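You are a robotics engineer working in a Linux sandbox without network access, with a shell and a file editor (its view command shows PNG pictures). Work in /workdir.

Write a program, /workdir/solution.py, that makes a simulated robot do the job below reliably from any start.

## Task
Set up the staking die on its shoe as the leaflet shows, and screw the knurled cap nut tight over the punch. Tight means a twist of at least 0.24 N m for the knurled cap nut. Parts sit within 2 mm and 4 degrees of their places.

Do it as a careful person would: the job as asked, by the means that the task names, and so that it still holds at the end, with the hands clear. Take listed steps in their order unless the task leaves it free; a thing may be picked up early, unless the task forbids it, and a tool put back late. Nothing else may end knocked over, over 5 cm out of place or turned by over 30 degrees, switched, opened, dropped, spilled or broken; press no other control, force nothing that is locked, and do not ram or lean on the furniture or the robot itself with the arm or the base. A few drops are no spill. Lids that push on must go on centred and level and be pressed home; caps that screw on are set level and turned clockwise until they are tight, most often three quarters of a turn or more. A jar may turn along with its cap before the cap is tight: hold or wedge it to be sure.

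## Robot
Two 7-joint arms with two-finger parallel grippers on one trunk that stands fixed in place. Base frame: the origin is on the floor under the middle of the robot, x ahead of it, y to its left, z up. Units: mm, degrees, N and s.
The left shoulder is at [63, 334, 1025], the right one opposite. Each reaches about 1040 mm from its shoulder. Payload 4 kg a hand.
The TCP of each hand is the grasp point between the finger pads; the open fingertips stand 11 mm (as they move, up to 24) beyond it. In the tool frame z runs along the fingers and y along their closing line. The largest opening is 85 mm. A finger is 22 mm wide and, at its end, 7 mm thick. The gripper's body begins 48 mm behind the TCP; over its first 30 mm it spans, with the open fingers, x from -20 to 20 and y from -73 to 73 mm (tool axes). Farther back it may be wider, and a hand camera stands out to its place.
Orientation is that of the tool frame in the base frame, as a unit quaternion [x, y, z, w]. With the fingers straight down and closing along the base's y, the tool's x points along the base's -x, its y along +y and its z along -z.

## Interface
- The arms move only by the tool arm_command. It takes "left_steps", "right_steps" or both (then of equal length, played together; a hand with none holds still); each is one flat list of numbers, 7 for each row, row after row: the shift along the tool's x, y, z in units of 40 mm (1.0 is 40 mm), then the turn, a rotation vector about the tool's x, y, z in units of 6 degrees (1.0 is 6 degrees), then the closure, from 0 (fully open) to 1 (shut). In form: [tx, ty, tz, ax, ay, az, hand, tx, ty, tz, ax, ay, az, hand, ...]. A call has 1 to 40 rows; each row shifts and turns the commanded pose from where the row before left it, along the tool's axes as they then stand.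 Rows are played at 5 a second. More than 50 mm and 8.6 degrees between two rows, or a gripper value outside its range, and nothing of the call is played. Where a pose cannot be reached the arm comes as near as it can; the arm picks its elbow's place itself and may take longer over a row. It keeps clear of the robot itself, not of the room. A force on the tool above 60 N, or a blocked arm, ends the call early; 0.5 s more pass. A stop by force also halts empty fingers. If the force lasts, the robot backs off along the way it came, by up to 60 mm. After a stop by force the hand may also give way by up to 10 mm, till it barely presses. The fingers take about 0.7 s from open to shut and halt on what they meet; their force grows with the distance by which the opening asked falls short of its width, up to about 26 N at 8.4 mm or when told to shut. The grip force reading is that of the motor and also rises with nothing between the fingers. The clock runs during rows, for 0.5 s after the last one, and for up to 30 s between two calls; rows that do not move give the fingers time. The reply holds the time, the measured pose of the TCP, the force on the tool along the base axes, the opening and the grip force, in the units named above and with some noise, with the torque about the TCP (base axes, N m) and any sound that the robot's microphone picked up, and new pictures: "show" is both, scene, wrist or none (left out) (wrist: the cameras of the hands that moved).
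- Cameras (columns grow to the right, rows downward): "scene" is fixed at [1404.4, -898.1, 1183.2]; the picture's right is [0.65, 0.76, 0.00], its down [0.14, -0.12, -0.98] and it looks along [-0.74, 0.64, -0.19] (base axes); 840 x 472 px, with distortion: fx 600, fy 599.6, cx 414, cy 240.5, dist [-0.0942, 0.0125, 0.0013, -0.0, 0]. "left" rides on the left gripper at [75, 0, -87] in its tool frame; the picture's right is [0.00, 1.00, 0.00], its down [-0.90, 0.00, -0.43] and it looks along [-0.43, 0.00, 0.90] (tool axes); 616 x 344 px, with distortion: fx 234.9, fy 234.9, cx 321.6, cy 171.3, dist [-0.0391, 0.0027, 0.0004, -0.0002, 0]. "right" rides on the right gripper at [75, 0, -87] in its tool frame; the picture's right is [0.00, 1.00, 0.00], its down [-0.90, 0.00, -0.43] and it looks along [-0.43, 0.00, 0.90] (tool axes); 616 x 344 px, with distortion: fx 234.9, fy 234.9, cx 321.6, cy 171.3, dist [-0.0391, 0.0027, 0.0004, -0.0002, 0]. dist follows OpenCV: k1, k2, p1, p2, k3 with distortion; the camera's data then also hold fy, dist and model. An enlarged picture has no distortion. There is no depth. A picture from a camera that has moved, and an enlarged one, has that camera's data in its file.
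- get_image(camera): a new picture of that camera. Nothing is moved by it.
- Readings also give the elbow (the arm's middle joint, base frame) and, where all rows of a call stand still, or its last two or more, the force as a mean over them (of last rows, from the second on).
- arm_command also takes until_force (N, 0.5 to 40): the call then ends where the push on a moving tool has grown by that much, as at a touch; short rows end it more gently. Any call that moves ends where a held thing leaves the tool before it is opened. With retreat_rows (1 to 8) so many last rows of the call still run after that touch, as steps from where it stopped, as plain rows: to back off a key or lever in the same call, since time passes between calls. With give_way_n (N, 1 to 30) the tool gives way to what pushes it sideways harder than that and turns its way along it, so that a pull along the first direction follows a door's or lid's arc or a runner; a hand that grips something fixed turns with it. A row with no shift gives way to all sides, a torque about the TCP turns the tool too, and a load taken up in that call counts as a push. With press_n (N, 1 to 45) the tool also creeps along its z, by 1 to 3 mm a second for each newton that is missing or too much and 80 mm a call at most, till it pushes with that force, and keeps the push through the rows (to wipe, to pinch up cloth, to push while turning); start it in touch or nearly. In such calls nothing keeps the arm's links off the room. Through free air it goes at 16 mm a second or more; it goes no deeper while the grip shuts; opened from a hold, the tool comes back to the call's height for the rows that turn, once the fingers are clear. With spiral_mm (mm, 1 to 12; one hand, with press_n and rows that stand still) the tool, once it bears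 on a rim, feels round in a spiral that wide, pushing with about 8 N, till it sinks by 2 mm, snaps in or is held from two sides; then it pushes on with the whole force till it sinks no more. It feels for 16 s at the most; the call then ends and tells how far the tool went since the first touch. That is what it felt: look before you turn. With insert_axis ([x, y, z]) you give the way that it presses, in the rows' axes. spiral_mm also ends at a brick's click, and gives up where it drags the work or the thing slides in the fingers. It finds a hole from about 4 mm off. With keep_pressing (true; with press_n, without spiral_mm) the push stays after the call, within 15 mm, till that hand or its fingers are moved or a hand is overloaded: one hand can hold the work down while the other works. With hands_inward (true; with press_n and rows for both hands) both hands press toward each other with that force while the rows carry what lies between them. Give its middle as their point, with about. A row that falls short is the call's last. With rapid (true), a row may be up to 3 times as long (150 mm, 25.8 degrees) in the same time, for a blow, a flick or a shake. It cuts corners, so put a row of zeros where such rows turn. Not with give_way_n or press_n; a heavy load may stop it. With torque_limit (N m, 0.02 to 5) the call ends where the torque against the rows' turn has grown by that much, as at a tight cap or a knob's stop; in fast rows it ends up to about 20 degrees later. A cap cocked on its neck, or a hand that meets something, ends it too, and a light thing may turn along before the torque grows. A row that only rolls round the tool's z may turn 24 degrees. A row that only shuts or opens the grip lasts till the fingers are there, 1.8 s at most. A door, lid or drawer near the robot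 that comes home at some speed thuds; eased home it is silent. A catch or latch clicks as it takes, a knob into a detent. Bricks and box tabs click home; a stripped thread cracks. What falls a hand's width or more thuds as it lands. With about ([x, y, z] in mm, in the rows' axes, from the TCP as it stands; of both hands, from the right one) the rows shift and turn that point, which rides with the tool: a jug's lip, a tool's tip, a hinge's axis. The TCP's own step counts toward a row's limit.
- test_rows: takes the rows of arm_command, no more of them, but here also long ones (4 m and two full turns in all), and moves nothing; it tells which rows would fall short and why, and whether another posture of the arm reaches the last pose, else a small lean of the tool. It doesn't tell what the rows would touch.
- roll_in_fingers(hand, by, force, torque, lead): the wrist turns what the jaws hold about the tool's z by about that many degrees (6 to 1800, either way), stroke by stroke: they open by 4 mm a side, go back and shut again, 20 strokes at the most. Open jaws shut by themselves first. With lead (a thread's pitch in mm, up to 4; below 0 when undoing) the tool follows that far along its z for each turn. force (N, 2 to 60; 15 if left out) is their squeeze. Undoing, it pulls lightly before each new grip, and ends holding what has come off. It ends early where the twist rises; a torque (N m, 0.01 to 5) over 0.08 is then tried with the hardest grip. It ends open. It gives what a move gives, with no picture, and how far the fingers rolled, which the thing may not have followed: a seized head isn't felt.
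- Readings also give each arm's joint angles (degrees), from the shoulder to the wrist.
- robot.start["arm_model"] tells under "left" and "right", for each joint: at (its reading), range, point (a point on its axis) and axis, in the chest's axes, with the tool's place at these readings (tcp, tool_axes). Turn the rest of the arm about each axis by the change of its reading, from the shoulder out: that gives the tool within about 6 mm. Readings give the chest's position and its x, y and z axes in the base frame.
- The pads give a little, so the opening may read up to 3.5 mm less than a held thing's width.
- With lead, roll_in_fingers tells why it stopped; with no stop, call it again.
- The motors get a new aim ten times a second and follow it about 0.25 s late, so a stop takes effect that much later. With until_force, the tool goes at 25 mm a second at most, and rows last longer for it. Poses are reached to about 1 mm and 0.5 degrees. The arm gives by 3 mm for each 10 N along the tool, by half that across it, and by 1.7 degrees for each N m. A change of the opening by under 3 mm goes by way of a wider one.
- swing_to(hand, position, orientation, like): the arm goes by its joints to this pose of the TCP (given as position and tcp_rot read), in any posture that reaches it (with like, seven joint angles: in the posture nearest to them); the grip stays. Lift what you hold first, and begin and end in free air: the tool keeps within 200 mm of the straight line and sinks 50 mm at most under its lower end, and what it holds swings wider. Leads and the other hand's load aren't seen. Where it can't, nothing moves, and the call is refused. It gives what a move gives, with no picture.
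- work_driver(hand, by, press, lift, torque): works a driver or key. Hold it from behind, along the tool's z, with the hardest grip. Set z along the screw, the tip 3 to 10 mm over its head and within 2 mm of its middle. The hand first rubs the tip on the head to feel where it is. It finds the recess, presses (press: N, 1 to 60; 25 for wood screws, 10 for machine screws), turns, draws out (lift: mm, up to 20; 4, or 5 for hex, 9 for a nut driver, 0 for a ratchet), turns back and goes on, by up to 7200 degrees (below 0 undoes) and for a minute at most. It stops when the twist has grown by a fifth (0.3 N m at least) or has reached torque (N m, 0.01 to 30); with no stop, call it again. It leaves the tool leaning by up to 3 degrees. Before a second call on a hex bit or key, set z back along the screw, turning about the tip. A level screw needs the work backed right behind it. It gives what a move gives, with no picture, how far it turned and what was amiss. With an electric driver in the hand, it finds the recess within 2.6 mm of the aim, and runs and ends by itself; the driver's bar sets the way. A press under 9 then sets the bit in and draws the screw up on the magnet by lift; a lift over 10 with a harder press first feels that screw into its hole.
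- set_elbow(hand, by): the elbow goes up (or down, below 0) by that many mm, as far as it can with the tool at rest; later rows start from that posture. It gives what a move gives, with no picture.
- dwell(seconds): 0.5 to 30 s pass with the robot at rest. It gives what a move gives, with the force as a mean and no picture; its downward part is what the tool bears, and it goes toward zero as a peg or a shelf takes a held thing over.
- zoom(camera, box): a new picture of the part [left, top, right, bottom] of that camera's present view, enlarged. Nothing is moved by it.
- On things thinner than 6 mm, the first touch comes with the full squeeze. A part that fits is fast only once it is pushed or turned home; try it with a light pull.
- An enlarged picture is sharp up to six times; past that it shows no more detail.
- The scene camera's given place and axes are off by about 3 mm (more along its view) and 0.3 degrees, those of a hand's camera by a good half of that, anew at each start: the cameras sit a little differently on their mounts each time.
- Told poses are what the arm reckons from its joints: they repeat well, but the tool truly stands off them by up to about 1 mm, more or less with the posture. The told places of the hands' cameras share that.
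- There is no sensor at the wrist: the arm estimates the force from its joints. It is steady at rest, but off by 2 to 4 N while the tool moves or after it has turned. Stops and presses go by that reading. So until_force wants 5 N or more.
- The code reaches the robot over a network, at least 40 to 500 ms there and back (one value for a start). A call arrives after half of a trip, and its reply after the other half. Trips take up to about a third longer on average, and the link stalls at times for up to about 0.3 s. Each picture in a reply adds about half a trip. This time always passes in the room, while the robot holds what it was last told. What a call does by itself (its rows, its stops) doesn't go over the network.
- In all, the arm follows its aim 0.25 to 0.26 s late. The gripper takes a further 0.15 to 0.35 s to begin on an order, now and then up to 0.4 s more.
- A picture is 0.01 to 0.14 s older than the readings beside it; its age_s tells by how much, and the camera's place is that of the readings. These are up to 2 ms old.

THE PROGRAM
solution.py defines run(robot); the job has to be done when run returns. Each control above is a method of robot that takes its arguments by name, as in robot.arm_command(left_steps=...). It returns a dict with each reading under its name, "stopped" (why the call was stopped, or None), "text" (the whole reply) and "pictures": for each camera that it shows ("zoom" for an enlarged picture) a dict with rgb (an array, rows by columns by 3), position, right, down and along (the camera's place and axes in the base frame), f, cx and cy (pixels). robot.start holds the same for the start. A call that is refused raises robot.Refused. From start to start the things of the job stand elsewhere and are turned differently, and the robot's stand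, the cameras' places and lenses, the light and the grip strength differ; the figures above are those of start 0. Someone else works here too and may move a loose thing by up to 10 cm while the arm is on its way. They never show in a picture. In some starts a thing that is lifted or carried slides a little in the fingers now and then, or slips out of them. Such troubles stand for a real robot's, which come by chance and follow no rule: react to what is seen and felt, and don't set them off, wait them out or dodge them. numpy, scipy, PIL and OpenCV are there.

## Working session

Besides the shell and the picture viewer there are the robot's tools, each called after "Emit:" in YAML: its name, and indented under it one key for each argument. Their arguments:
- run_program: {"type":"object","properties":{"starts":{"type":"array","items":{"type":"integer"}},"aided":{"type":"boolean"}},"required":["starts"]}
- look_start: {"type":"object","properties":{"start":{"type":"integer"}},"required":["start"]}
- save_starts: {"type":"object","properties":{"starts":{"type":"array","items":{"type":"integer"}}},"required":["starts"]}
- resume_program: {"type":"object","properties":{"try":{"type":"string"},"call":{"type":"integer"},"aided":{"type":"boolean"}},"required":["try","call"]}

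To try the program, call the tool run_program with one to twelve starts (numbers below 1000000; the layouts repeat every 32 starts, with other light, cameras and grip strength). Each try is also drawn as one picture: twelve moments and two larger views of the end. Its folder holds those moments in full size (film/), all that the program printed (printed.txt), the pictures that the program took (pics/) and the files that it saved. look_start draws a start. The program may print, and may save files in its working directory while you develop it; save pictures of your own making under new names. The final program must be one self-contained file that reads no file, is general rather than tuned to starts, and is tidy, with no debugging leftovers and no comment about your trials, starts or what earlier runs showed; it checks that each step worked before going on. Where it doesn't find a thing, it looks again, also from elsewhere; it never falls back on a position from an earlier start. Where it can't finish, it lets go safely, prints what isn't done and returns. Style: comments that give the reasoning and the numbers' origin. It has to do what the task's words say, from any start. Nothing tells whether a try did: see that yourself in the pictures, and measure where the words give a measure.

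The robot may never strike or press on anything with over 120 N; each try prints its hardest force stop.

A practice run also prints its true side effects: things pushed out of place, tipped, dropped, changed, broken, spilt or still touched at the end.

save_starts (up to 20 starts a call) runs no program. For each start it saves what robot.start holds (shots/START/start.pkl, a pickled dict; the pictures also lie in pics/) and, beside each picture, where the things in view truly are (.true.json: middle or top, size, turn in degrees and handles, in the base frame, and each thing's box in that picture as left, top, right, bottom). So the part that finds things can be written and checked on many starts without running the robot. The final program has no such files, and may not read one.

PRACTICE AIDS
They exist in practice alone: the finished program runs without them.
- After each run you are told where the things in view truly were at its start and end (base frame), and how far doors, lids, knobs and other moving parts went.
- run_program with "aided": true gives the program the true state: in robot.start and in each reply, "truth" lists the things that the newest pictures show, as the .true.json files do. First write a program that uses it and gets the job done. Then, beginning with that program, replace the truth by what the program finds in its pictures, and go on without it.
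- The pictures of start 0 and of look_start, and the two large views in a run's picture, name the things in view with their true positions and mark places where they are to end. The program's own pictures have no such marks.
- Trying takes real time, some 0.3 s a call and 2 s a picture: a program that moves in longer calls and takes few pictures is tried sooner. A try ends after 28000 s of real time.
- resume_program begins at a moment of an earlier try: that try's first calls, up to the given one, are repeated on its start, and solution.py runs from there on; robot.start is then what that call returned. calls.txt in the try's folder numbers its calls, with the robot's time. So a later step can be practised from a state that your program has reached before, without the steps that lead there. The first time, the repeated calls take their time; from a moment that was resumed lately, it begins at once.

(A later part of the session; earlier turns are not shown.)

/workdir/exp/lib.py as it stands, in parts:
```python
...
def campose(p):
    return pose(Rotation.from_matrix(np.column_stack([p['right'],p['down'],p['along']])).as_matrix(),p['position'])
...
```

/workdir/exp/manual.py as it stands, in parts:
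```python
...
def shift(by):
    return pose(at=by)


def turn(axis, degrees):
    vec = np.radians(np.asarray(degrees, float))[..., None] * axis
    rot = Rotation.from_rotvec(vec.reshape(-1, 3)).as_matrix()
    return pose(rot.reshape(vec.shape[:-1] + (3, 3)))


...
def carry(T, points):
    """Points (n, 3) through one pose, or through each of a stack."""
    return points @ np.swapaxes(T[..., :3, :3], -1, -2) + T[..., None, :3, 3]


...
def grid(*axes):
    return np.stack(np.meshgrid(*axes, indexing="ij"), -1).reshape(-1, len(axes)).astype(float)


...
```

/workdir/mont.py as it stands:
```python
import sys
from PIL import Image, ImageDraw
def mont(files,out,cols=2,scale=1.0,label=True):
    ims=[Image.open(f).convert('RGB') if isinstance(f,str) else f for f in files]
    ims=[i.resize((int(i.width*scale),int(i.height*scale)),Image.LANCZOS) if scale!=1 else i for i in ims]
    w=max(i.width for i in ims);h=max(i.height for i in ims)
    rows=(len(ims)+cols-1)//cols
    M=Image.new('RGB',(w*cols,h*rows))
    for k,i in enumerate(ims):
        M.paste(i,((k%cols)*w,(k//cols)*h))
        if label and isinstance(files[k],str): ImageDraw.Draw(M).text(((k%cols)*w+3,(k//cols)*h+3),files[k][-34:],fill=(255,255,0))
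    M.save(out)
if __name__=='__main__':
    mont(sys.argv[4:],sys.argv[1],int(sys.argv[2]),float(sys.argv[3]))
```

Emit:
run_program:
  starts: [320,328]
  aided: true

```text
start 320: the program ran to its end; ended at 23 s after 23 calls; force stops 0; side effects: none; picture: runs/015_start320/film.png
truly, at the start (base frame, mm): brass anvil bush middle [549.0, 259.0, 752.0], turned -163.0 degrees; orange nest plate middle [321.0, -37.0, 755.0], turned -13.0 degrees; punch plate middle [333.0, 151.0, 768.0], turned 45.0 degrees; black staking punch middle [613.0, 56.0, 747.0], turned -178.0 degrees; red stop collar middle [533.0, -15.0, 760.0], turned 144.0 degrees; red stop collar middle [449.0, 228.0, 760.0], turned -69.0 degrees; knurled cap nut middle [441.0, 291.0, 752.0], turned 42.0 degrees; leaflet middle [490.0, 457.0, 873.0], turned 2.0 degrees
truly, at the end (base frame, mm): brass anvil bush middle [549.0, 259.0, 752.0], turned -163.0 degrees; orange nest plate middle [321.0, -37.0, 755.0], turned -13.0 degrees; punch plate middle [333.0, 151.0, 768.0], turned 45.0 degrees; black staking punch middle [613.0, 56.0, 747.0], turned -178.0 degrees; red stop collar middle [533.0, -15.0, 760.0], turned 144.0 degrees; red stop collar middle [449.0, 228.0, 760.0], turned -69.0 degrees; knurled cap nut middle [441.0, 291.0, 752.0], turned 42.0 degrees; black thumb nut middle [967.0, 130.0, 825.0], turned 0.0 degrees; scorched impeller middle [878.0, 85.0, 756.0], turned 0.0 degrees; black thumb nut middle [1035.0, 130.0, 829.0], turned 0.0 degrees; blower cover middle [1035.0, 131.0, 829.0], turned 0.0 degrees; leaflet middle [490.0, 457.0, 873.0], turned 2.0 degrees
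[True, True] 22.9 [-0.2  1.5  0.9]

start 328: the program ran to its end; ended at 38 s after 23 calls; force stops 0; side effects: none; picture: runs/015_start328/film.png
truly, at the start (base frame, mm): brass anvil bush middle [637.0, 66.0, 752.0], turned -162.0 degrees; orange nest plate middle [428.0, -99.0, 748.0], turned 103.0 degrees; punch plate middle [412.0, 91.0, 767.0], turned 94.0 degrees; black staking punch middle [865.0, -136.0, 747.0], turned 103.0 degrees; red stop collar middle [768.0, -153.0, 760.0], turned -84.0 degrees; red stop collar middle [542.0, -180.0, 760.0], turned 165.0 degrees; knurled cap nut middle [692.0, -80.0, 766.0], turned 113.0 degrees; leaflet middle [775.0, 225.0, 873.0], turned -39.0 degrees
truly, at the end (base frame, mm): brass anvil bush middle [637.0, 66.0, 752.0], turned -162.0 degrees; orange nest plate middle [428.0, -99.0, 748.0], turned 103.0 degrees; punch plate middle [412.0, 91.0, 767.0], turned 94.0 degrees; black staking punch middle [865.0, -136.0, 747.0], turned 103.0 degrees; red stop collar middle [768.0, -153.0, 760.0], turned -84.0 degrees; red stop collar middle [542.0, -180.0, 760.0], turned 165.0 degrees; knurled cap nut middle [692.0, -80.0, 766.0], turned 113.0 degrees; leaflet middle [775.0, 225.0, 873.0], turned -39.0 degrees; black thumb nut middle [882.0, -345.0, 825.0], turned -45.0 degrees; scorched impeller middle [787.0, -313.0, 756.0], turned -45.0 degrees; black thumb nut middle [930.0, -393.0, 829.0], turned -45.0 degrees; blower cover middle [930.0, -392.0, 829.0], turned -45.0 degrees
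[True, True] 35.2 [-0.7  0.9  0.6]
```

```bash
cd /workdir; python3 mont.py v/a.png 4 0.75 $(ls runs/015_start320/pics/*zoom.png | head -16)
```

```text
(no output)
```

View /workdir/v/a.png

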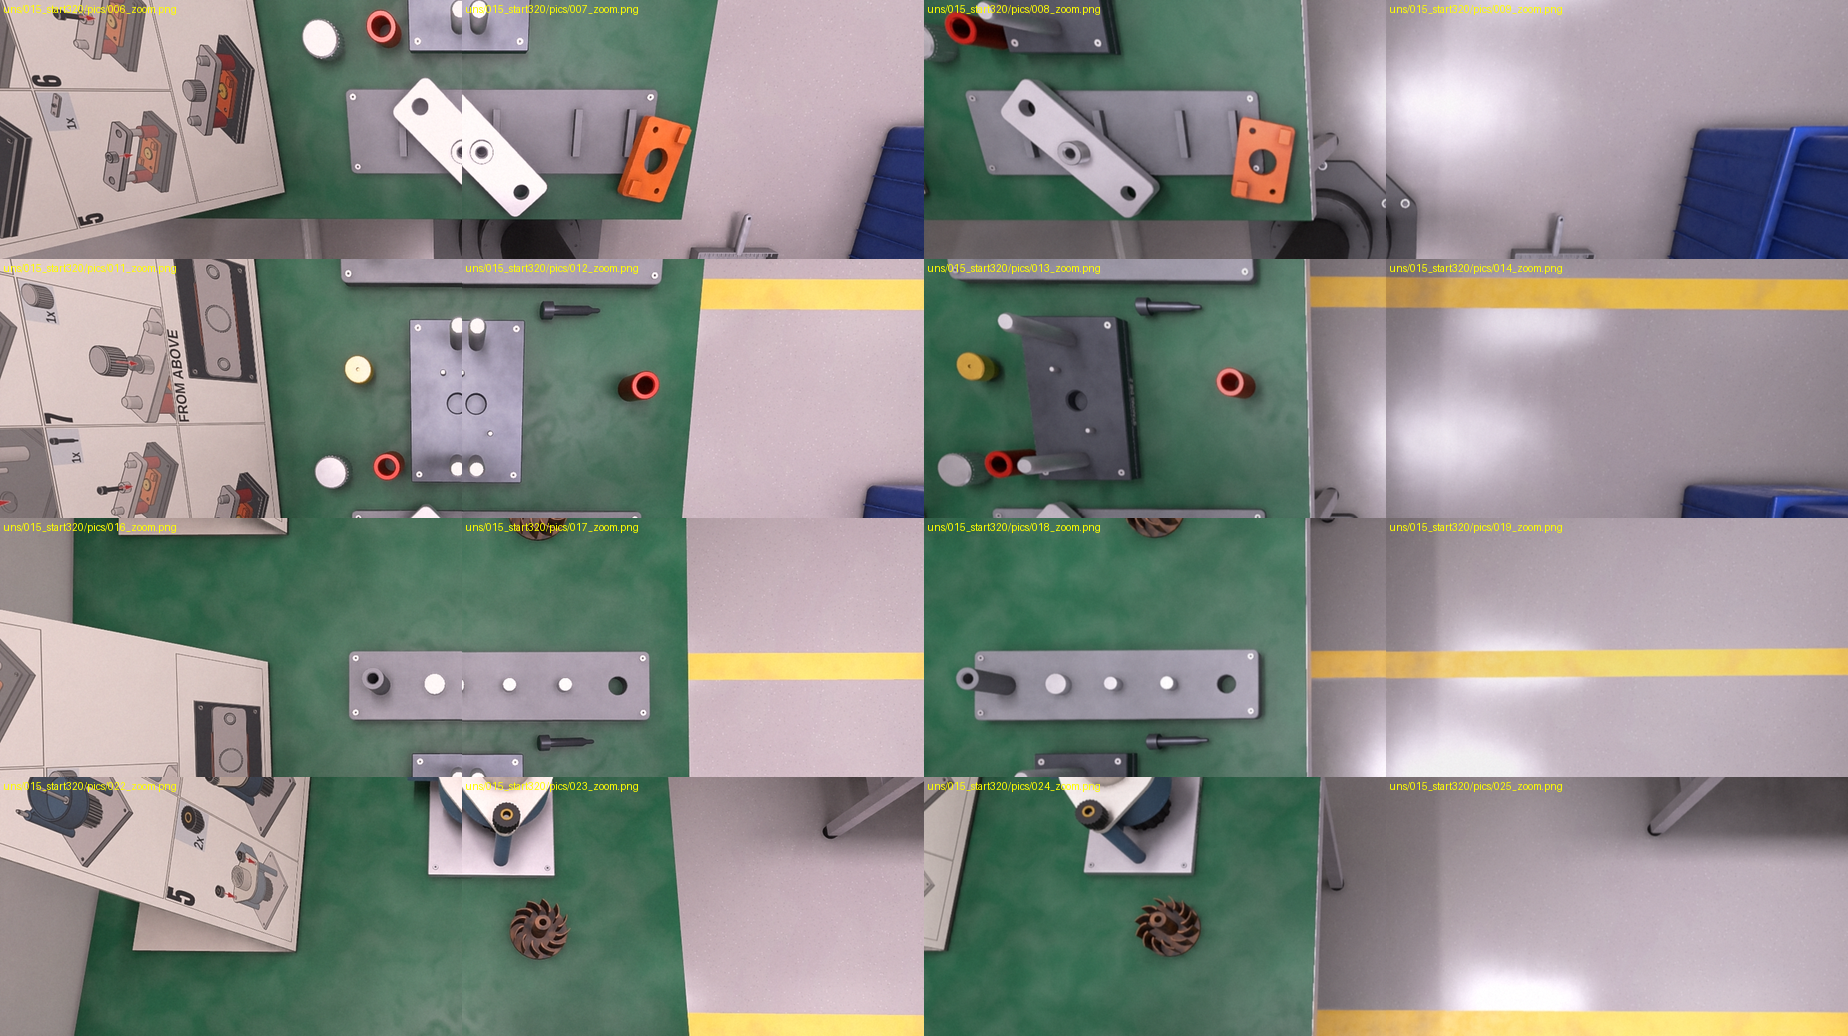

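Emit:
run_program:
  starts: [321,322,323,324,325,326,327,329,330,331]
  aided: true

```text
start 321: the program ran to its end; ended at 32 s after 23 calls; force stops 0; side effects: none; picture: runs/016_start321/film.png
truly, at the start (base frame, mm): brass anvil bush middle [511.0, -73.0, 752.0], turned 142.0 degrees; orange nest plate middle [342.0, -50.0, 762.0], turned 103.0 degrees; punch plate middle [399.0, 137.0, 764.0], turned 15.0 degrees; black staking punch middle [578.0, -36.0, 747.0], turned -57.0 degrees; red stop collar middle [576.0, 158.0, 760.0], turned 49.0 degrees; red stop collar middle [604.0, -102.0, 760.0], turned -126.0 degrees; knurled cap nut middle [460.0, -129.0, 752.0], turned -11.0 degrees; leaflet middle [549.0, 330.0, 873.0], turned 6.0 degrees
truly, at the end (base frame, mm): brass anvil bush middle [511.0, -73.0, 752.0], turned 142.0 degrees; orange nest plate middle [342.0, -50.0, 762.0], turned 103.0 degrees; punch plate middle [399.0, 137.0, 764.0], turned 15.0 degrees; black staking punch middle [578.0, -36.0, 747.0], turned -57.0 degrees; red stop collar middle [576.0, 158.0, 760.0], turned 49.0 degrees; red stop collar middle [604.0, -102.0, 760.0], turned -126.0 degrees; knurled cap nut middle [460.0, -129.0, 752.0], turned -11.0 degrees; leaflet middle [549.0, 330.0, 873.0], turned 6.0 degrees; black thumb nut middle [967.0, 30.0, 825.0], turned 0.0 degrees; scorched impeller middle [878.0, -15.0, 756.0], turned 0.0 degrees; black thumb nut middle [1035.0, 30.0, 829.0], turned 0.0 degrees; blower cover middle [1035.0, 30.0, 829.0], turned 0.0 degrees
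[True, True] 30.2 [-0.4 -0.3  1.2]

start 322: the program ran to its end; ended at 28 s after 23 calls; force stops 0; side effects: none; picture: runs/016_start322/film.png
truly, at the start (base frame, mm): brass anvil bush middle [607.0, -132.0, 752.0], turned 133.0 degrees; orange nest plate middle [400.0, -56.0, 757.0], turned 18.0 degrees; punch plate middle [467.0, 82.0, 768.0], turned 49.0 degrees; black staking punch middle [842.0, 25.0, 747.0], turned -20.0 degrees; red stop collar middle [694.0, -33.0, 754.0], turned 91.0 degrees; red stop collar middle [620.0, -80.0, 760.0], turned -167.0 degrees; knurled cap nut middle [508.0, -38.0, 756.0], turned -156.0 degrees; leaflet middle [622.0, 302.0, 873.0], turned 3.0 degrees
truly, at the end (base frame, mm): brass anvil bush middle [607.0, -132.0, 752.0], turned 133.0 degrees; orange nest plate middle [400.0, -56.0, 757.0], turned 18.0 degrees; punch plate middle [467.0, 82.0, 768.0], turned 49.0 degrees; black staking punch middle [842.0, 25.0, 747.0], turned -20.0 degrees; red stop collar middle [694.0, -33.0, 754.0], turned 91.0 degrees; red stop collar middle [620.0, -80.0, 760.0], turned -167.0 degrees; knurled cap nut middle [508.0, -38.0, 756.0], turned -156.0 degrees; leaflet middle [622.0, 302.0, 873.0], turned 3.0 degrees
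[True, True] 27.2 [ 0.4 -1.5  0.1]

start 323: the program ran to its end; ended at 30 s after 23 calls; force stops 0; side effects: none; picture: runs/016_start323/film.png
truly, at the start (base frame, mm): brass anvil bush middle [547.0, 19.0, 752.0], turned 30.0 degrees; orange nest plate middle [631.0, -31.0, 748.0], turned 161.0 degrees; punch plate middle [508.0, 245.0, 757.0], turned -1.0 degrees; black staking punch middle [791.0, -27.0, 747.0], turned -19.0 degrees; red stop collar middle [631.0, 227.0, 760.0], turned 99.0 degrees; red stop collar middle [800.0, 275.0, 754.0], turned -89.0 degrees; knurled cap nut middle [696.0, 171.0, 766.0], turned -43.0 degrees; leaflet middle [633.0, 401.0, 873.0], turned 3.0 degrees
truly, at the end (base frame, mm): brass anvil bush middle [547.0, 19.0, 752.0], turned 30.0 degrees; orange nest plate middle [631.0, -31.0, 748.0], turned 161.0 degrees; punch plate middle [508.0, 245.0, 757.0], turned -1.0 degrees; black staking punch middle [791.0, -27.0, 747.0], turned -19.0 degrees; red stop collar middle [631.0, 227.0, 760.0], turned 99.0 degrees; red stop collar middle [800.0, 275.0, 754.0], turned -89.0 degrees; knurled cap nut middle [696.0, 171.0, 766.0], turned -43.0 degrees; leaflet middle [633.0, 401.0, 873.0], turned 3.0 degrees; black thumb nut middle [1017.0, 130.0, 825.0], turned 0.0 degrees; scorched impeller middle [928.0, 85.0, 756.0], turned 0.0 degrees
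[True, True] 29.1 [-0.5 -0.4  0.4]

start 324: the program ran to its end; ended at 31 s after 23 calls; force stops 0; side effects: none; picture: runs/016_start324/film.png
truly, at the start (base frame, mm): brass anvil bush middle [680.0, -9.0, 752.0], turned -138.0 degrees; orange nest plate middle [389.0, 57.0, 752.0], turned -78.0 degrees; punch plate middle [532.0, 261.0, 758.0], turned -26.0 degrees; black staking punch middle [566.0, 58.0, 747.0], turned -131.0 degrees; red stop collar middle [655.0, 55.0, 760.0], turned -100.0 degrees; red stop collar middle [857.0, 72.0, 760.0], turned 27.0 degrees; knurled cap nut middle [808.0, -63.0, 758.0], turned 1.0 degrees; leaflet middle [605.0, 436.0, 873.0], turned 2.0 degrees
truly, at the end (base frame, mm): brass anvil bush middle [680.0, -9.0, 752.0], turned -138.0 degrees; orange nest plate middle [389.0, 57.0, 752.0], turned -78.0 degrees; punch plate middle [532.0, 261.0, 758.0], turned -26.0 degrees; black staking punch middle [566.0, 58.0, 747.0], turned -131.0 degrees; red stop collar middle [655.0, 55.0, 760.0], turned -100.0 degrees; red stop collar middle [857.0, 72.0, 760.0], turned 27.0 degrees; knurled cap nut middle [808.0, -63.0, 758.0], turned 1.0 degrees; leaflet middle [605.0, 436.0, 873.0], turned 2.0 degrees; scorched impeller middle [978.0, 85.0, 756.0], turned 0.0 degrees; black thumb nut middle [1067.0, 130.0, 825.0], turned 0.0 degrees
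[True, True] 29.5 [0.1 0.4 0.2]

start 325: the program ran to its end; ended at 34 s after 23 calls; force stops 0; side effects: none; picture: runs/016_start325/film.png
truly, at the start (base frame, mm): brass anvil bush middle [509.0, -64.0, 752.0], turned 143.0 degrees; orange nest plate middle [617.0, -53.0, 748.0], turned -29.0 degrees; punch plate middle [386.0, 153.0, 760.0], turned -9.0 degrees; black staking punch middle [659.0, 198.0, 747.0], turned 118.0 degrees; red stop collar middle [759.0, 198.0, 760.0], turned 103.0 degrees; red stop collar middle [822.0, 73.0, 760.0], turned -81.0 degrees; knurled cap nut middle [694.0, -164.0, 752.0], turned -48.0 degrees; leaflet middle [550.0, 345.0, 873.0], turned 1.0 degrees
truly, at the end (base frame, mm): brass anvil bush middle [509.0, -64.0, 752.0], turned 143.0 degrees; orange nest plate middle [617.0, -53.0, 748.0], turned -29.0 degrees; punch plate middle [386.0, 153.0, 760.0], turned -9.0 degrees; black staking punch middle [659.0, 198.0, 747.0], turned 118.0 degrees; red stop collar middle [759.0, 198.0, 760.0], turned 103.0 degrees; red stop collar middle [822.0, 73.0, 760.0], turned -81.0 degrees; knurled cap nut middle [694.0, -164.0, 752.0], turned -48.0 degrees; leaflet middle [550.0, 345.0, 873.0], turned 1.0 degrees; scorched impeller middle [928.0, -15.0, 756.0], turned 0.0 degrees; black thumb nut middle [1017.0, 30.0, 825.0], turned 0.0 degrees
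[True, True] 31.6 [-0.7  0.5  0.1]

start 326: the program ran to its end; ended at 36 s after 23 calls; force stops 0; side effects: none; picture: runs/016_start326/film.png
truly, at the start (base frame, mm): brass anvil bush middle [587.0, -12.0, 752.0], turned -92.0 degrees; orange nest plate middle [518.0, -76.0, 748.0], turned 88.0 degrees; punch plate middle [520.0, 164.0, 757.0], turned -160.0 degrees; black staking punch middle [598.0, -93.0, 747.0], turned 79.0 degrees; red stop collar middle [418.0, -19.0, 766.0], turned 78.0 degrees; red stop collar middle [802.0, 13.0, 754.0], turned -90.0 degrees; knurled cap nut middle [791.0, 154.0, 752.0], turned -134.0 degrees; leaflet middle [542.0, 352.0, 873.0], turned -2.0 degrees
truly, at the end (base frame, mm): brass anvil bush middle [587.0, -12.0, 752.0], turned -92.0 degrees; orange nest plate middle [518.0, -76.0, 748.0], turned 88.0 degrees; punch plate middle [520.0, 164.0, 757.0], turned -160.0 degrees; black staking punch middle [598.0, -93.0, 747.0], turned 79.0 degrees; red stop collar middle [418.0, -19.0, 766.0], turned 78.0 degrees; red stop collar middle [802.0, 13.0, 754.0], turned -90.0 degrees; knurled cap nut middle [791.0, 154.0, 752.0], turned -134.0 degrees; leaflet middle [542.0, 352.0, 873.0], turned -2.0 degrees; black thumb nut middle [1017.0, 30.0, 825.0], turned 0.0 degrees; scorched impeller middle [928.0, -15.0, 756.0], turned 0.0 degrees
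[True, True] 33.2 [0.  0.6 0.4]

start 327: the program ran to its end; ended at 28 s after 23 calls; force stops 0; side effects: none; picture: runs/016_start327/film.png
truly, at the start (base frame, mm): brass anvil bush middle [776.0, -34.0, 753.0], turned 143.0 degrees; orange nest plate middle [380.0, -85.0, 762.0], turned 86.0 degrees; punch plate middle [450.0, 118.0, 762.0], turned -104.0 degrees; black staking punch middle [588.0, -108.0, 747.0], turned 18.0 degrees; red stop collar middle [684.0, -149.0, 760.0], turned -19.0 degrees; red stop collar middle [746.0, 195.0, 760.0], turned -91.0 degrees; knurled cap nut middle [637.0, -38.0, 752.0], turned -143.0 degrees; leaflet middle [582.0, 349.0, 873.0], turned 7.0 degrees
truly, at the end (base frame, mm): brass anvil bush middle [776.0, -34.0, 753.0], turned 143.0 degrees; orange nest plate middle [380.0, -85.0, 762.0], turned 86.0 degrees; punch plate middle [450.0, 118.0, 762.0], turned -104.0 degrees; black staking punch middle [588.0, -108.0, 747.0], turned 18.0 degrees; red stop collar middle [684.0, -149.0, 760.0], turned -19.0 degrees; red stop collar middle [746.0, 195.0, 760.0], turned -91.0 degrees; knurled cap nut middle [637.0, -38.0, 752.0], turned -143.0 degrees; leaflet middle [582.0, 349.0, 873.0], turned 7.0 degrees; scorched impeller middle [928.0, -15.0, 756.0], turned 0.0 degrees; black thumb nut middle [1017.0, 30.0, 825.0], turned 0.0 degrees
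[True, True] 27.6 [-0.2 -1.   0.8]

start 329: the program ran to its end; ended at 31 s after 23 calls; force stops 0; side effects: none; picture: runs/016_start329/film.png
truly, at the start (base frame, mm): brass anvil bush middle [550.0, -15.0, 752.0], turned -27.0 degrees; orange nest plate middle [345.0, -91.0, 755.0], turned 104.0 degrees; punch plate middle [445.0, 18.0, 762.0], turned -92.0 degrees; black staking punch middle [785.0, 116.0, 753.0], turned 67.0 degrees; red stop collar middle [605.0, 206.0, 760.0], turned 127.0 degrees; red stop collar middle [630.0, -59.0, 760.0], turned -175.0 degrees; knurled cap nut middle [775.0, -129.0, 760.0], turned 82.0 degrees; leaflet middle [607.0, 363.0, 873.0], turned 2.0 degrees
truly, at the end (base frame, mm): brass anvil bush middle [550.0, -15.0, 752.0], turned -27.0 degrees; orange nest plate middle [345.0, -91.0, 755.0], turned 104.0 degrees; punch plate middle [445.0, 18.0, 762.0], turned -92.0 degrees; black staking punch middle [785.0, 116.0, 753.0], turned 67.0 degrees; red stop collar middle [605.0, 206.0, 760.0], turned 127.0 degrees; red stop collar middle [630.0, -59.0, 760.0], turned -175.0 degrees; knurled cap nut middle [775.0, -129.0, 760.0], turned 82.0 degrees; leaflet middle [607.0, 363.0, 873.0], turned 2.0 degrees; scorched impeller middle [928.0, -15.0, 756.0], turned 0.0 degrees; black thumb nut middle [1017.0, 30.0, 825.0], turned 0.0 degrees
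[True, True] 29.4 [-0.3 -0.2  1.3]

start 330: the program ran to its end; ended at 27 s after 23 calls; force stops 0; side effects: none; picture: runs/016_start330/film.png
truly, at the start (base frame, mm): brass anvil bush middle [579.0, 77.0, 752.0], turned -109.0 degrees; orange nest plate middle [472.0, 62.0, 759.0], turned 154.0 degrees; punch plate middle [526.0, 274.0, 758.0], turned 0.0 degrees; black staking punch middle [889.0, 137.0, 747.0], turned -63.0 degrees; red stop collar middle [775.0, 148.0, 774.0], turned -108.0 degrees; red stop collar middle [696.0, -13.0, 760.0], turned 102.0 degrees; knurled cap nut middle [686.0, 69.0, 752.0], turned 33.0 degrees; leaflet middle [605.0, 450.0, 873.0], turned -7.0 degrees
truly, at the end (base frame, mm): brass anvil bush middle [579.0, 77.0, 752.0], turned -109.0 degrees; orange nest plate middle [472.0, 62.0, 759.0], turned 154.0 degrees; punch plate middle [526.0, 274.0, 758.0], turned 0.0 degrees; black staking punch middle [889.0, 137.0, 747.0], turned -63.0 degrees; red stop collar middle [775.0, 148.0, 774.0], turned -108.0 degrees; red stop collar middle [696.0, -13.0, 760.0], turned 102.0 degrees; knurled cap nut middle [686.0, 69.0, 752.0], turned 33.0 degrees; leaflet middle [605.0, 450.0, 873.0], turned -7.0 degrees; scorched impeller middle [978.0, 85.0, 756.0], turned 0.0 degrees; black thumb nut middle [1067.0, 130.0, 825.0], turned 0.0 degrees
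[True, True] 26.7 [-0.4 -0.5  1.3]

start 331: the program ran to its end; ended at 31 s after 23 calls; force stops 0; side effects: none; picture: runs/016_start331/film.png
truly, at the start (base frame, mm): brass anvil bush middle [739.0, 71.0, 752.0], turned -17.0 degrees; orange nest plate middle [453.0, -67.0, 748.0], turned -115.0 degrees; punch plate middle [516.0, 171.0, 766.0], turned 175.0 degrees; black staking punch middle [761.0, -152.0, 747.0], turned 54.0 degrees; red stop collar middle [608.0, -201.0, 774.0], turned 66.0 degrees; red stop collar middle [519.0, -171.0, 760.0], turned 102.0 degrees; knurled cap nut middle [658.0, 78.0, 752.0], turned -111.0 degrees
truly, at the end (base frame, mm): brass anvil bush middle [739.0, 71.0, 752.0], turned -17.0 degrees; orange nest plate middle [453.0, -67.0, 748.0], turned -115.0 degrees; punch plate middle [516.0, 171.0, 766.0], turned 175.0 degrees; black staking punch middle [761.0, -152.0, 747.0], turned 54.0 degrees; red stop collar middle [608.0, -201.0, 774.0], turned 66.0 degrees; red stop collar middle [519.0, -171.0, 760.0], turned 102.0 degrees; knurled cap nut middle [658.0, 78.0, 752.0], turned -111.0 degrees; leaflet middle [848.0, 157.0, 873.0], turned -46.0 degrees; black thumb nut middle [882.0, -345.0, 825.0], turned -45.0 degrees; scorched impeller middle [787.0, -313.0, 756.0], turned -45.0 degrees; black thumb nut middle [930.0, -393.0, 829.0], turned -45.0 degrees; blower cover middle [930.0, -392.0, 829.0], turned -45.0 degrees
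[True, True] 29.5 [-1.3  0.1  1. ]
```

```bash
cd /workdir && cat > exp/col.py <<'EOF'
exec(open('/workdir/exp/lib.py').read())
import collections
S=collections.defaultdict(list)
for d in sorted(glob.glob('runs/01[56]_start*')):
    out,tr=pickle.load(open(d+'/survey.pkl','rb'))
    for k,h,r,p in out[:16]:
        hsv=cv2.cvtColor(cv2.GaussianBlur(p['rgb'].astype(np.float32)/255,(0,0),1),cv2.COLOR_RGB2HSV);hsv[...,0]=(hsv[...,0]+60)%360-60
        C=campose(p)
        def at(P):
            l=(P-C[:3,3])@C[:3,:3];u=(p['f']*l[:,:2]/l[:,2:]+[p['cx'],p['cy']]).round().astype(int)
            ok=(u>=0).all(1)&(u<hsv.shape[1::-1]).all(1);return hsv[u[ok,1],u[ok,0]]
        for t in tr:
            if t['name']=='leaflet':continue
            c=np.array(t['centre']);g=np.random.uniform(-1,1,(30,3))
            if 'plate' in t['name']:P=c+(g*[4,10,1]+[22,0,0])@turn(Z,t['yaw'])[:3,:3].T
            elif 'staking' in t['name']:P=c+g*1.5
            else:P=c+g*7
            S[t['name']].append(at(P))
        m=(hsv[...,0]>80)&(hsv[...,0]<190)&(hsv[...,1]>.1)
        S['green'].append(hsv[m][::500])
for n,v in S.items():
    v=np.vstack(v);print(n,len(v));print(np.quantile(v,[.01,.05,.25,.5,.75,.95,.99],axis=0).T)
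EOF
python3 exp/col.py; python3 mont.py v/a.png 4 0.75 runs/016_start*/pics/011_zoom.png runs/015_start328/pics/017_zoom.png runs/016_start321/pics/026_zoom.png
```

```text
brass anvil bush 1016
[[ 31.78  36.57  38.74  47.88  59.35  88.42 202.47]
 [  0.     0.     0.1    0.24   0.67   0.71   0.76]
 [  0.25   0.52   0.87   0.95   1.     1.     1.  ]]
orange nest plate 1119
[[14.12 14.73 16.69 18.29 19.54 24.53 25.96]
 [ 0.43  0.45  0.56  0.68  0.73  0.81  0.82]
 [ 0.8   0.84  0.94  0.96  1.    1.    1.  ]]
punch plate 1124
[[-59.12 -53.71 -17.06  82.08 257.07 293.13 297.23]
 [  0.     0.     0.03   0.06   0.08   0.11   0.12]
 [  0.61   0.64   0.8    0.9    0.99   1.     1.  ]]
black staking punch 1362
[[-30.67 145.76 226.07 241.27 258.61 279.65 286.82]
 [  0.03   0.06   0.08   0.12   0.15   0.24   0.44]
 [  0.09   0.12   0.24   0.32   0.48   0.63   0.86]]
red stop collar 2539
[[-4.78 -0.28  2.19  3.27  6.31 14.93 30.03]
 [ 0.1   0.27  0.55  0.8   0.89  0.95  0.97]
 [ 0.09  0.12  0.21  0.39  0.77  0.99  1.  ]]
knurled cap nut 1207
[[-58.01 -49.31   8.26 188.99 248.49 283.4  296.43]
 [  0.     0.     0.     0.03   0.06   0.09   0.11]
 [  0.26   0.49   0.72   0.92   1.     1.     1.  ]]
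black thumb nut 313
[[-56.52 -42.29  19.12  33.18 158.27 282.44 298.47]
 [  0.01   0.02   0.07   0.1    0.18   0.54   0.71]
 [  0.06   0.08   0.15   0.25   0.42   0.82   0.94]]
scorched impeller 780
[[ 8.59 12.41 16.32 19.17 21.47 23.32 24.39]
 [ 0.22  0.29  0.39  0.52  0.62  0.72  0.78]
 [ 0.11  0.14  0.18  0.22  0.31  0.49  0.66]]
blower cover 60
[[-2.81 16.97 22.56 28.25 32.86 36.29 63.14]
 [ 0.    0.    0.07  0.16  0.2   0.31  0.37]
 [ 0.06  0.14  0.28  0.49  0.75  0.98  1.  ]]
green 24068
[[107.48 129.29 141.32 147.16 150.42 158.51 166.55]
 [  0.13   0.17   0.27   0.36   0.45   0.54   0.59]
 [  0.18   0.27   0.34   0.4    0.46   0.56   0.61]]
yellow impeller 60
[[21.85 22.63 24.11 27.74 32.17 33.79 34.01]
 [ 0.15  0.15  0.16  0.18  0.19  0.2   0.2 ]
 [ 0.49  0.52  0.57  0.65  0.81  0.82  0.84]]
```

View /workdir/v/a.png

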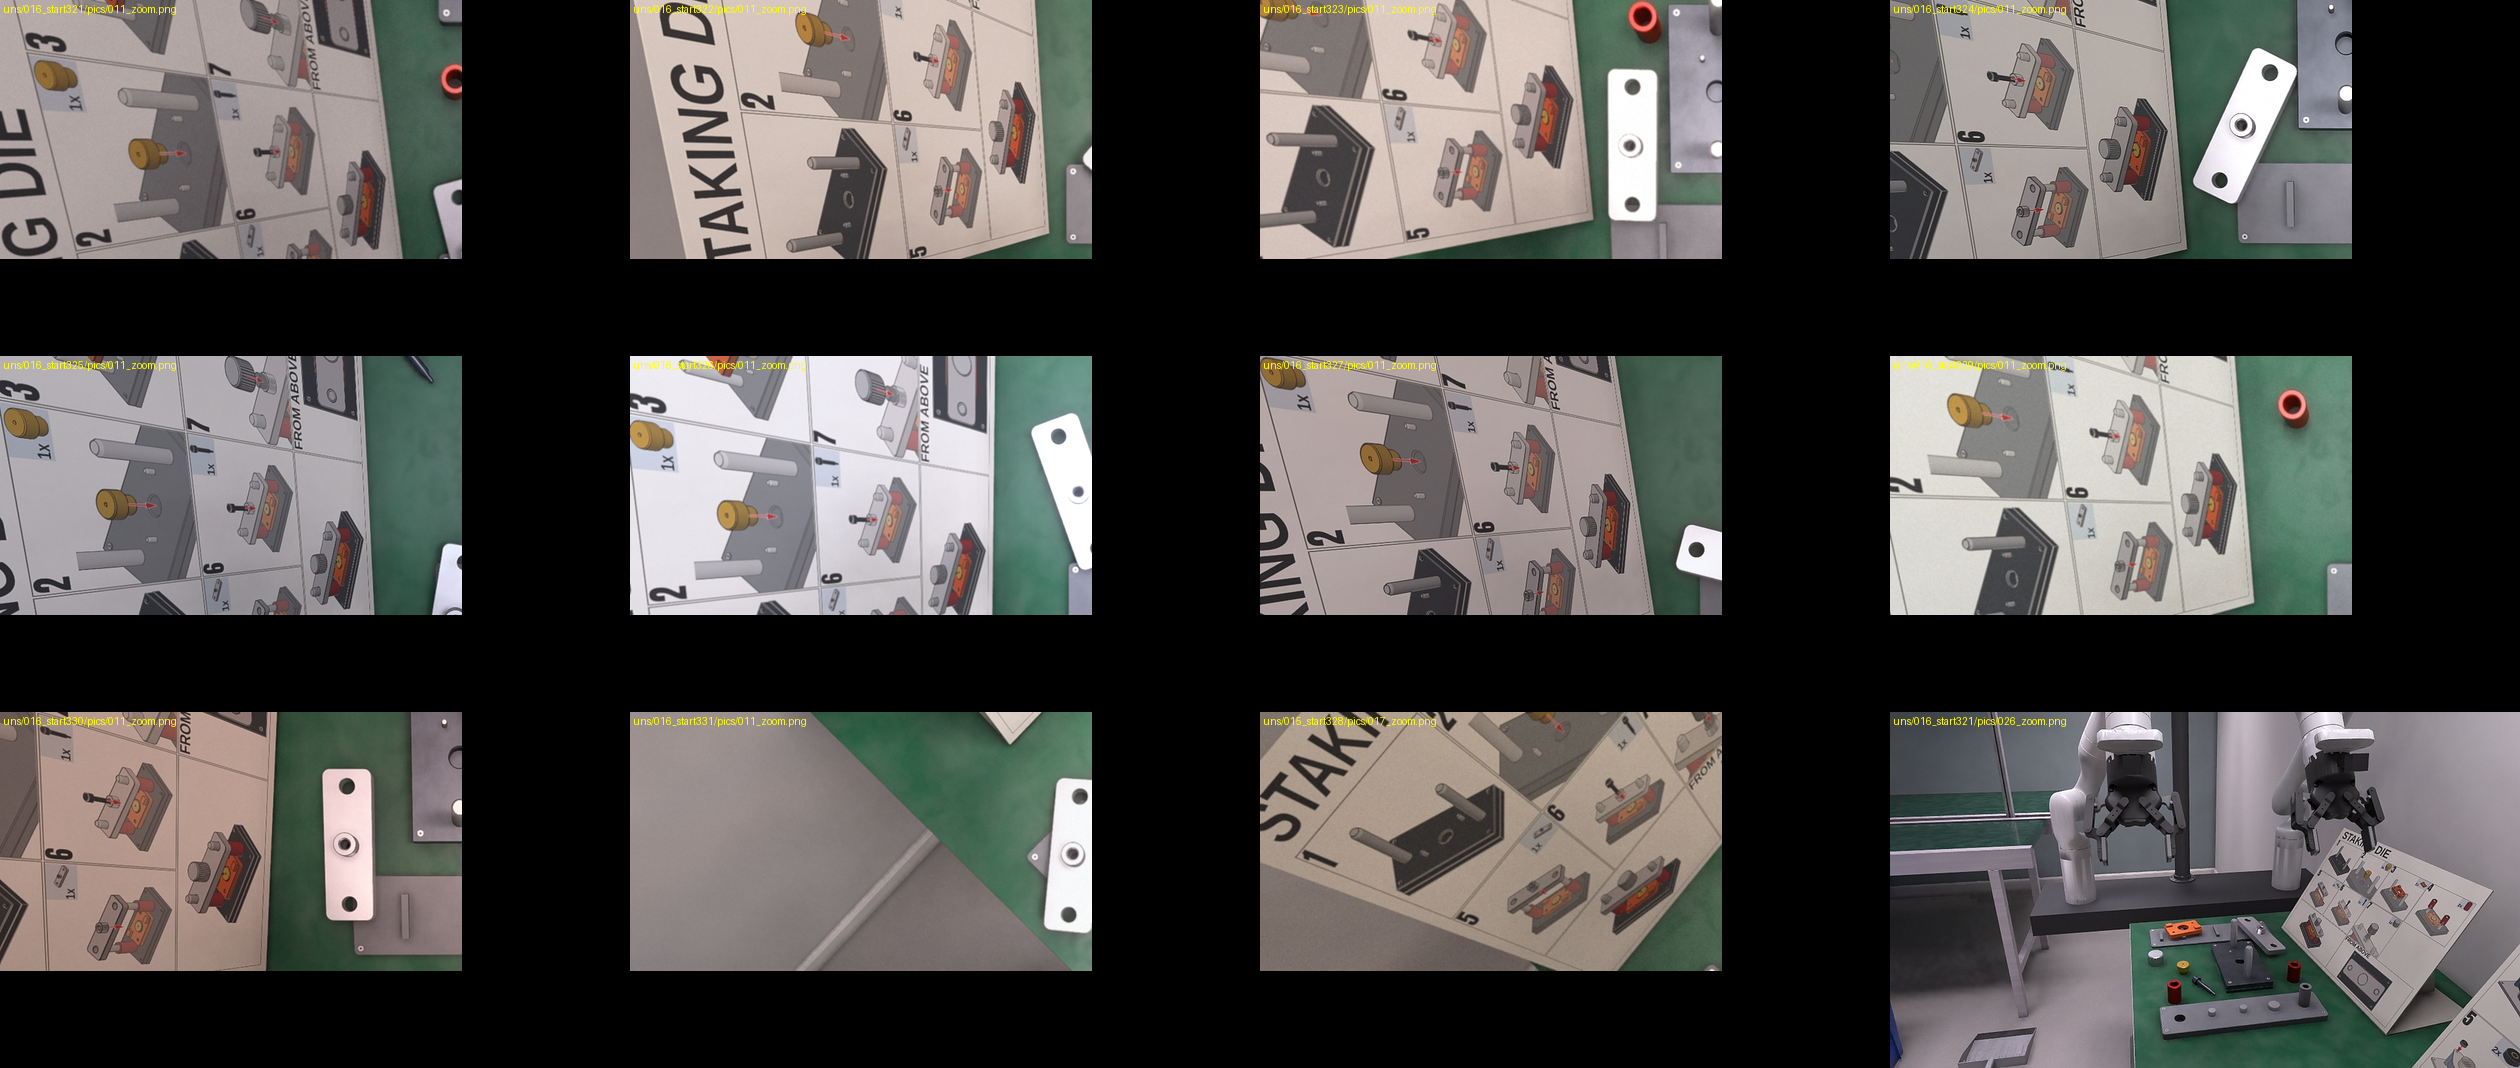

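```bash
cd /workdir && cat > exp/leaf.py <<'EOF'
exec(open('/workdir/exp/lib.py').read())
out,tr=pickle.load(open('runs/016_start322/survey.pkl','rb'))
t=[t for t in tr if t['name']=='leaflet'][0]
F=shift([*t['centre'][:2],740])@turn(Z,t['yaw'])@shift([0,-96.5,0])
def rect(T,which):
    g=grid(np.arange(340,-20,-1.),np.arange(-230,230,1.));P=carry(T,np.column_stack([g[:,1],g[:,0],0*g[:,0]]));im=np.zeros((len(P),3),np.float32)
    for k,h,r,p in out:
        if h not in which:continue
        C=campose(p);l=(P-C[:3,3])@C[:3,:3];u=(p['f']*l[:,:2]/l[:,2:]+[p['cx'],p['cy']]).round().astype(int);ok=(u>=0).all(1)&(u<p['rgb'].shape[1::-1]).all(1)
        im[ok]=p['rgb'][u[ok,1],u[ok,0]]
    return im.reshape(360,460,3)
best=[]
for a in np.arange(54,68,1.):
  for dy in (-4,-2,0,2,4):
    T=F@shift([0,dy,0])@turn(X,a);A,B=rect(T,['left']).mean(2),rect(T,['right']).mean(2)
    m=cv2.erode(((A>0)&(B>0)).astype('uint8'),np.ones((19,19)))>0;A,B=[(i-cv2.GaussianBlur(i,(0,0),3))[m] for i in(A,B)]
    best.append((np.corrcoef(A,B)[0,1],a,dy))
best.sort();print(best[-4:]);_,a,dy=best[-1];T=F@shift([0,dy,0])@turn(X,a)
Image.fromarray(np.hstack([rect(T,[w]) for w in('left','right','scene')]).astype('uint8')).save('v/a.png')
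EOF
python3 exp/leaf.py
```

```text
[(np.float64(0.5359616772448283), np.float64(63.0), 2), (np.float64(0.5810891953107911), np.float64(61.0), 0), (np.float64(0.581435170627772), np.float64(62.0), 2), (np.float64(0.6071878049383092), np.float64(60.0), 0)]
```

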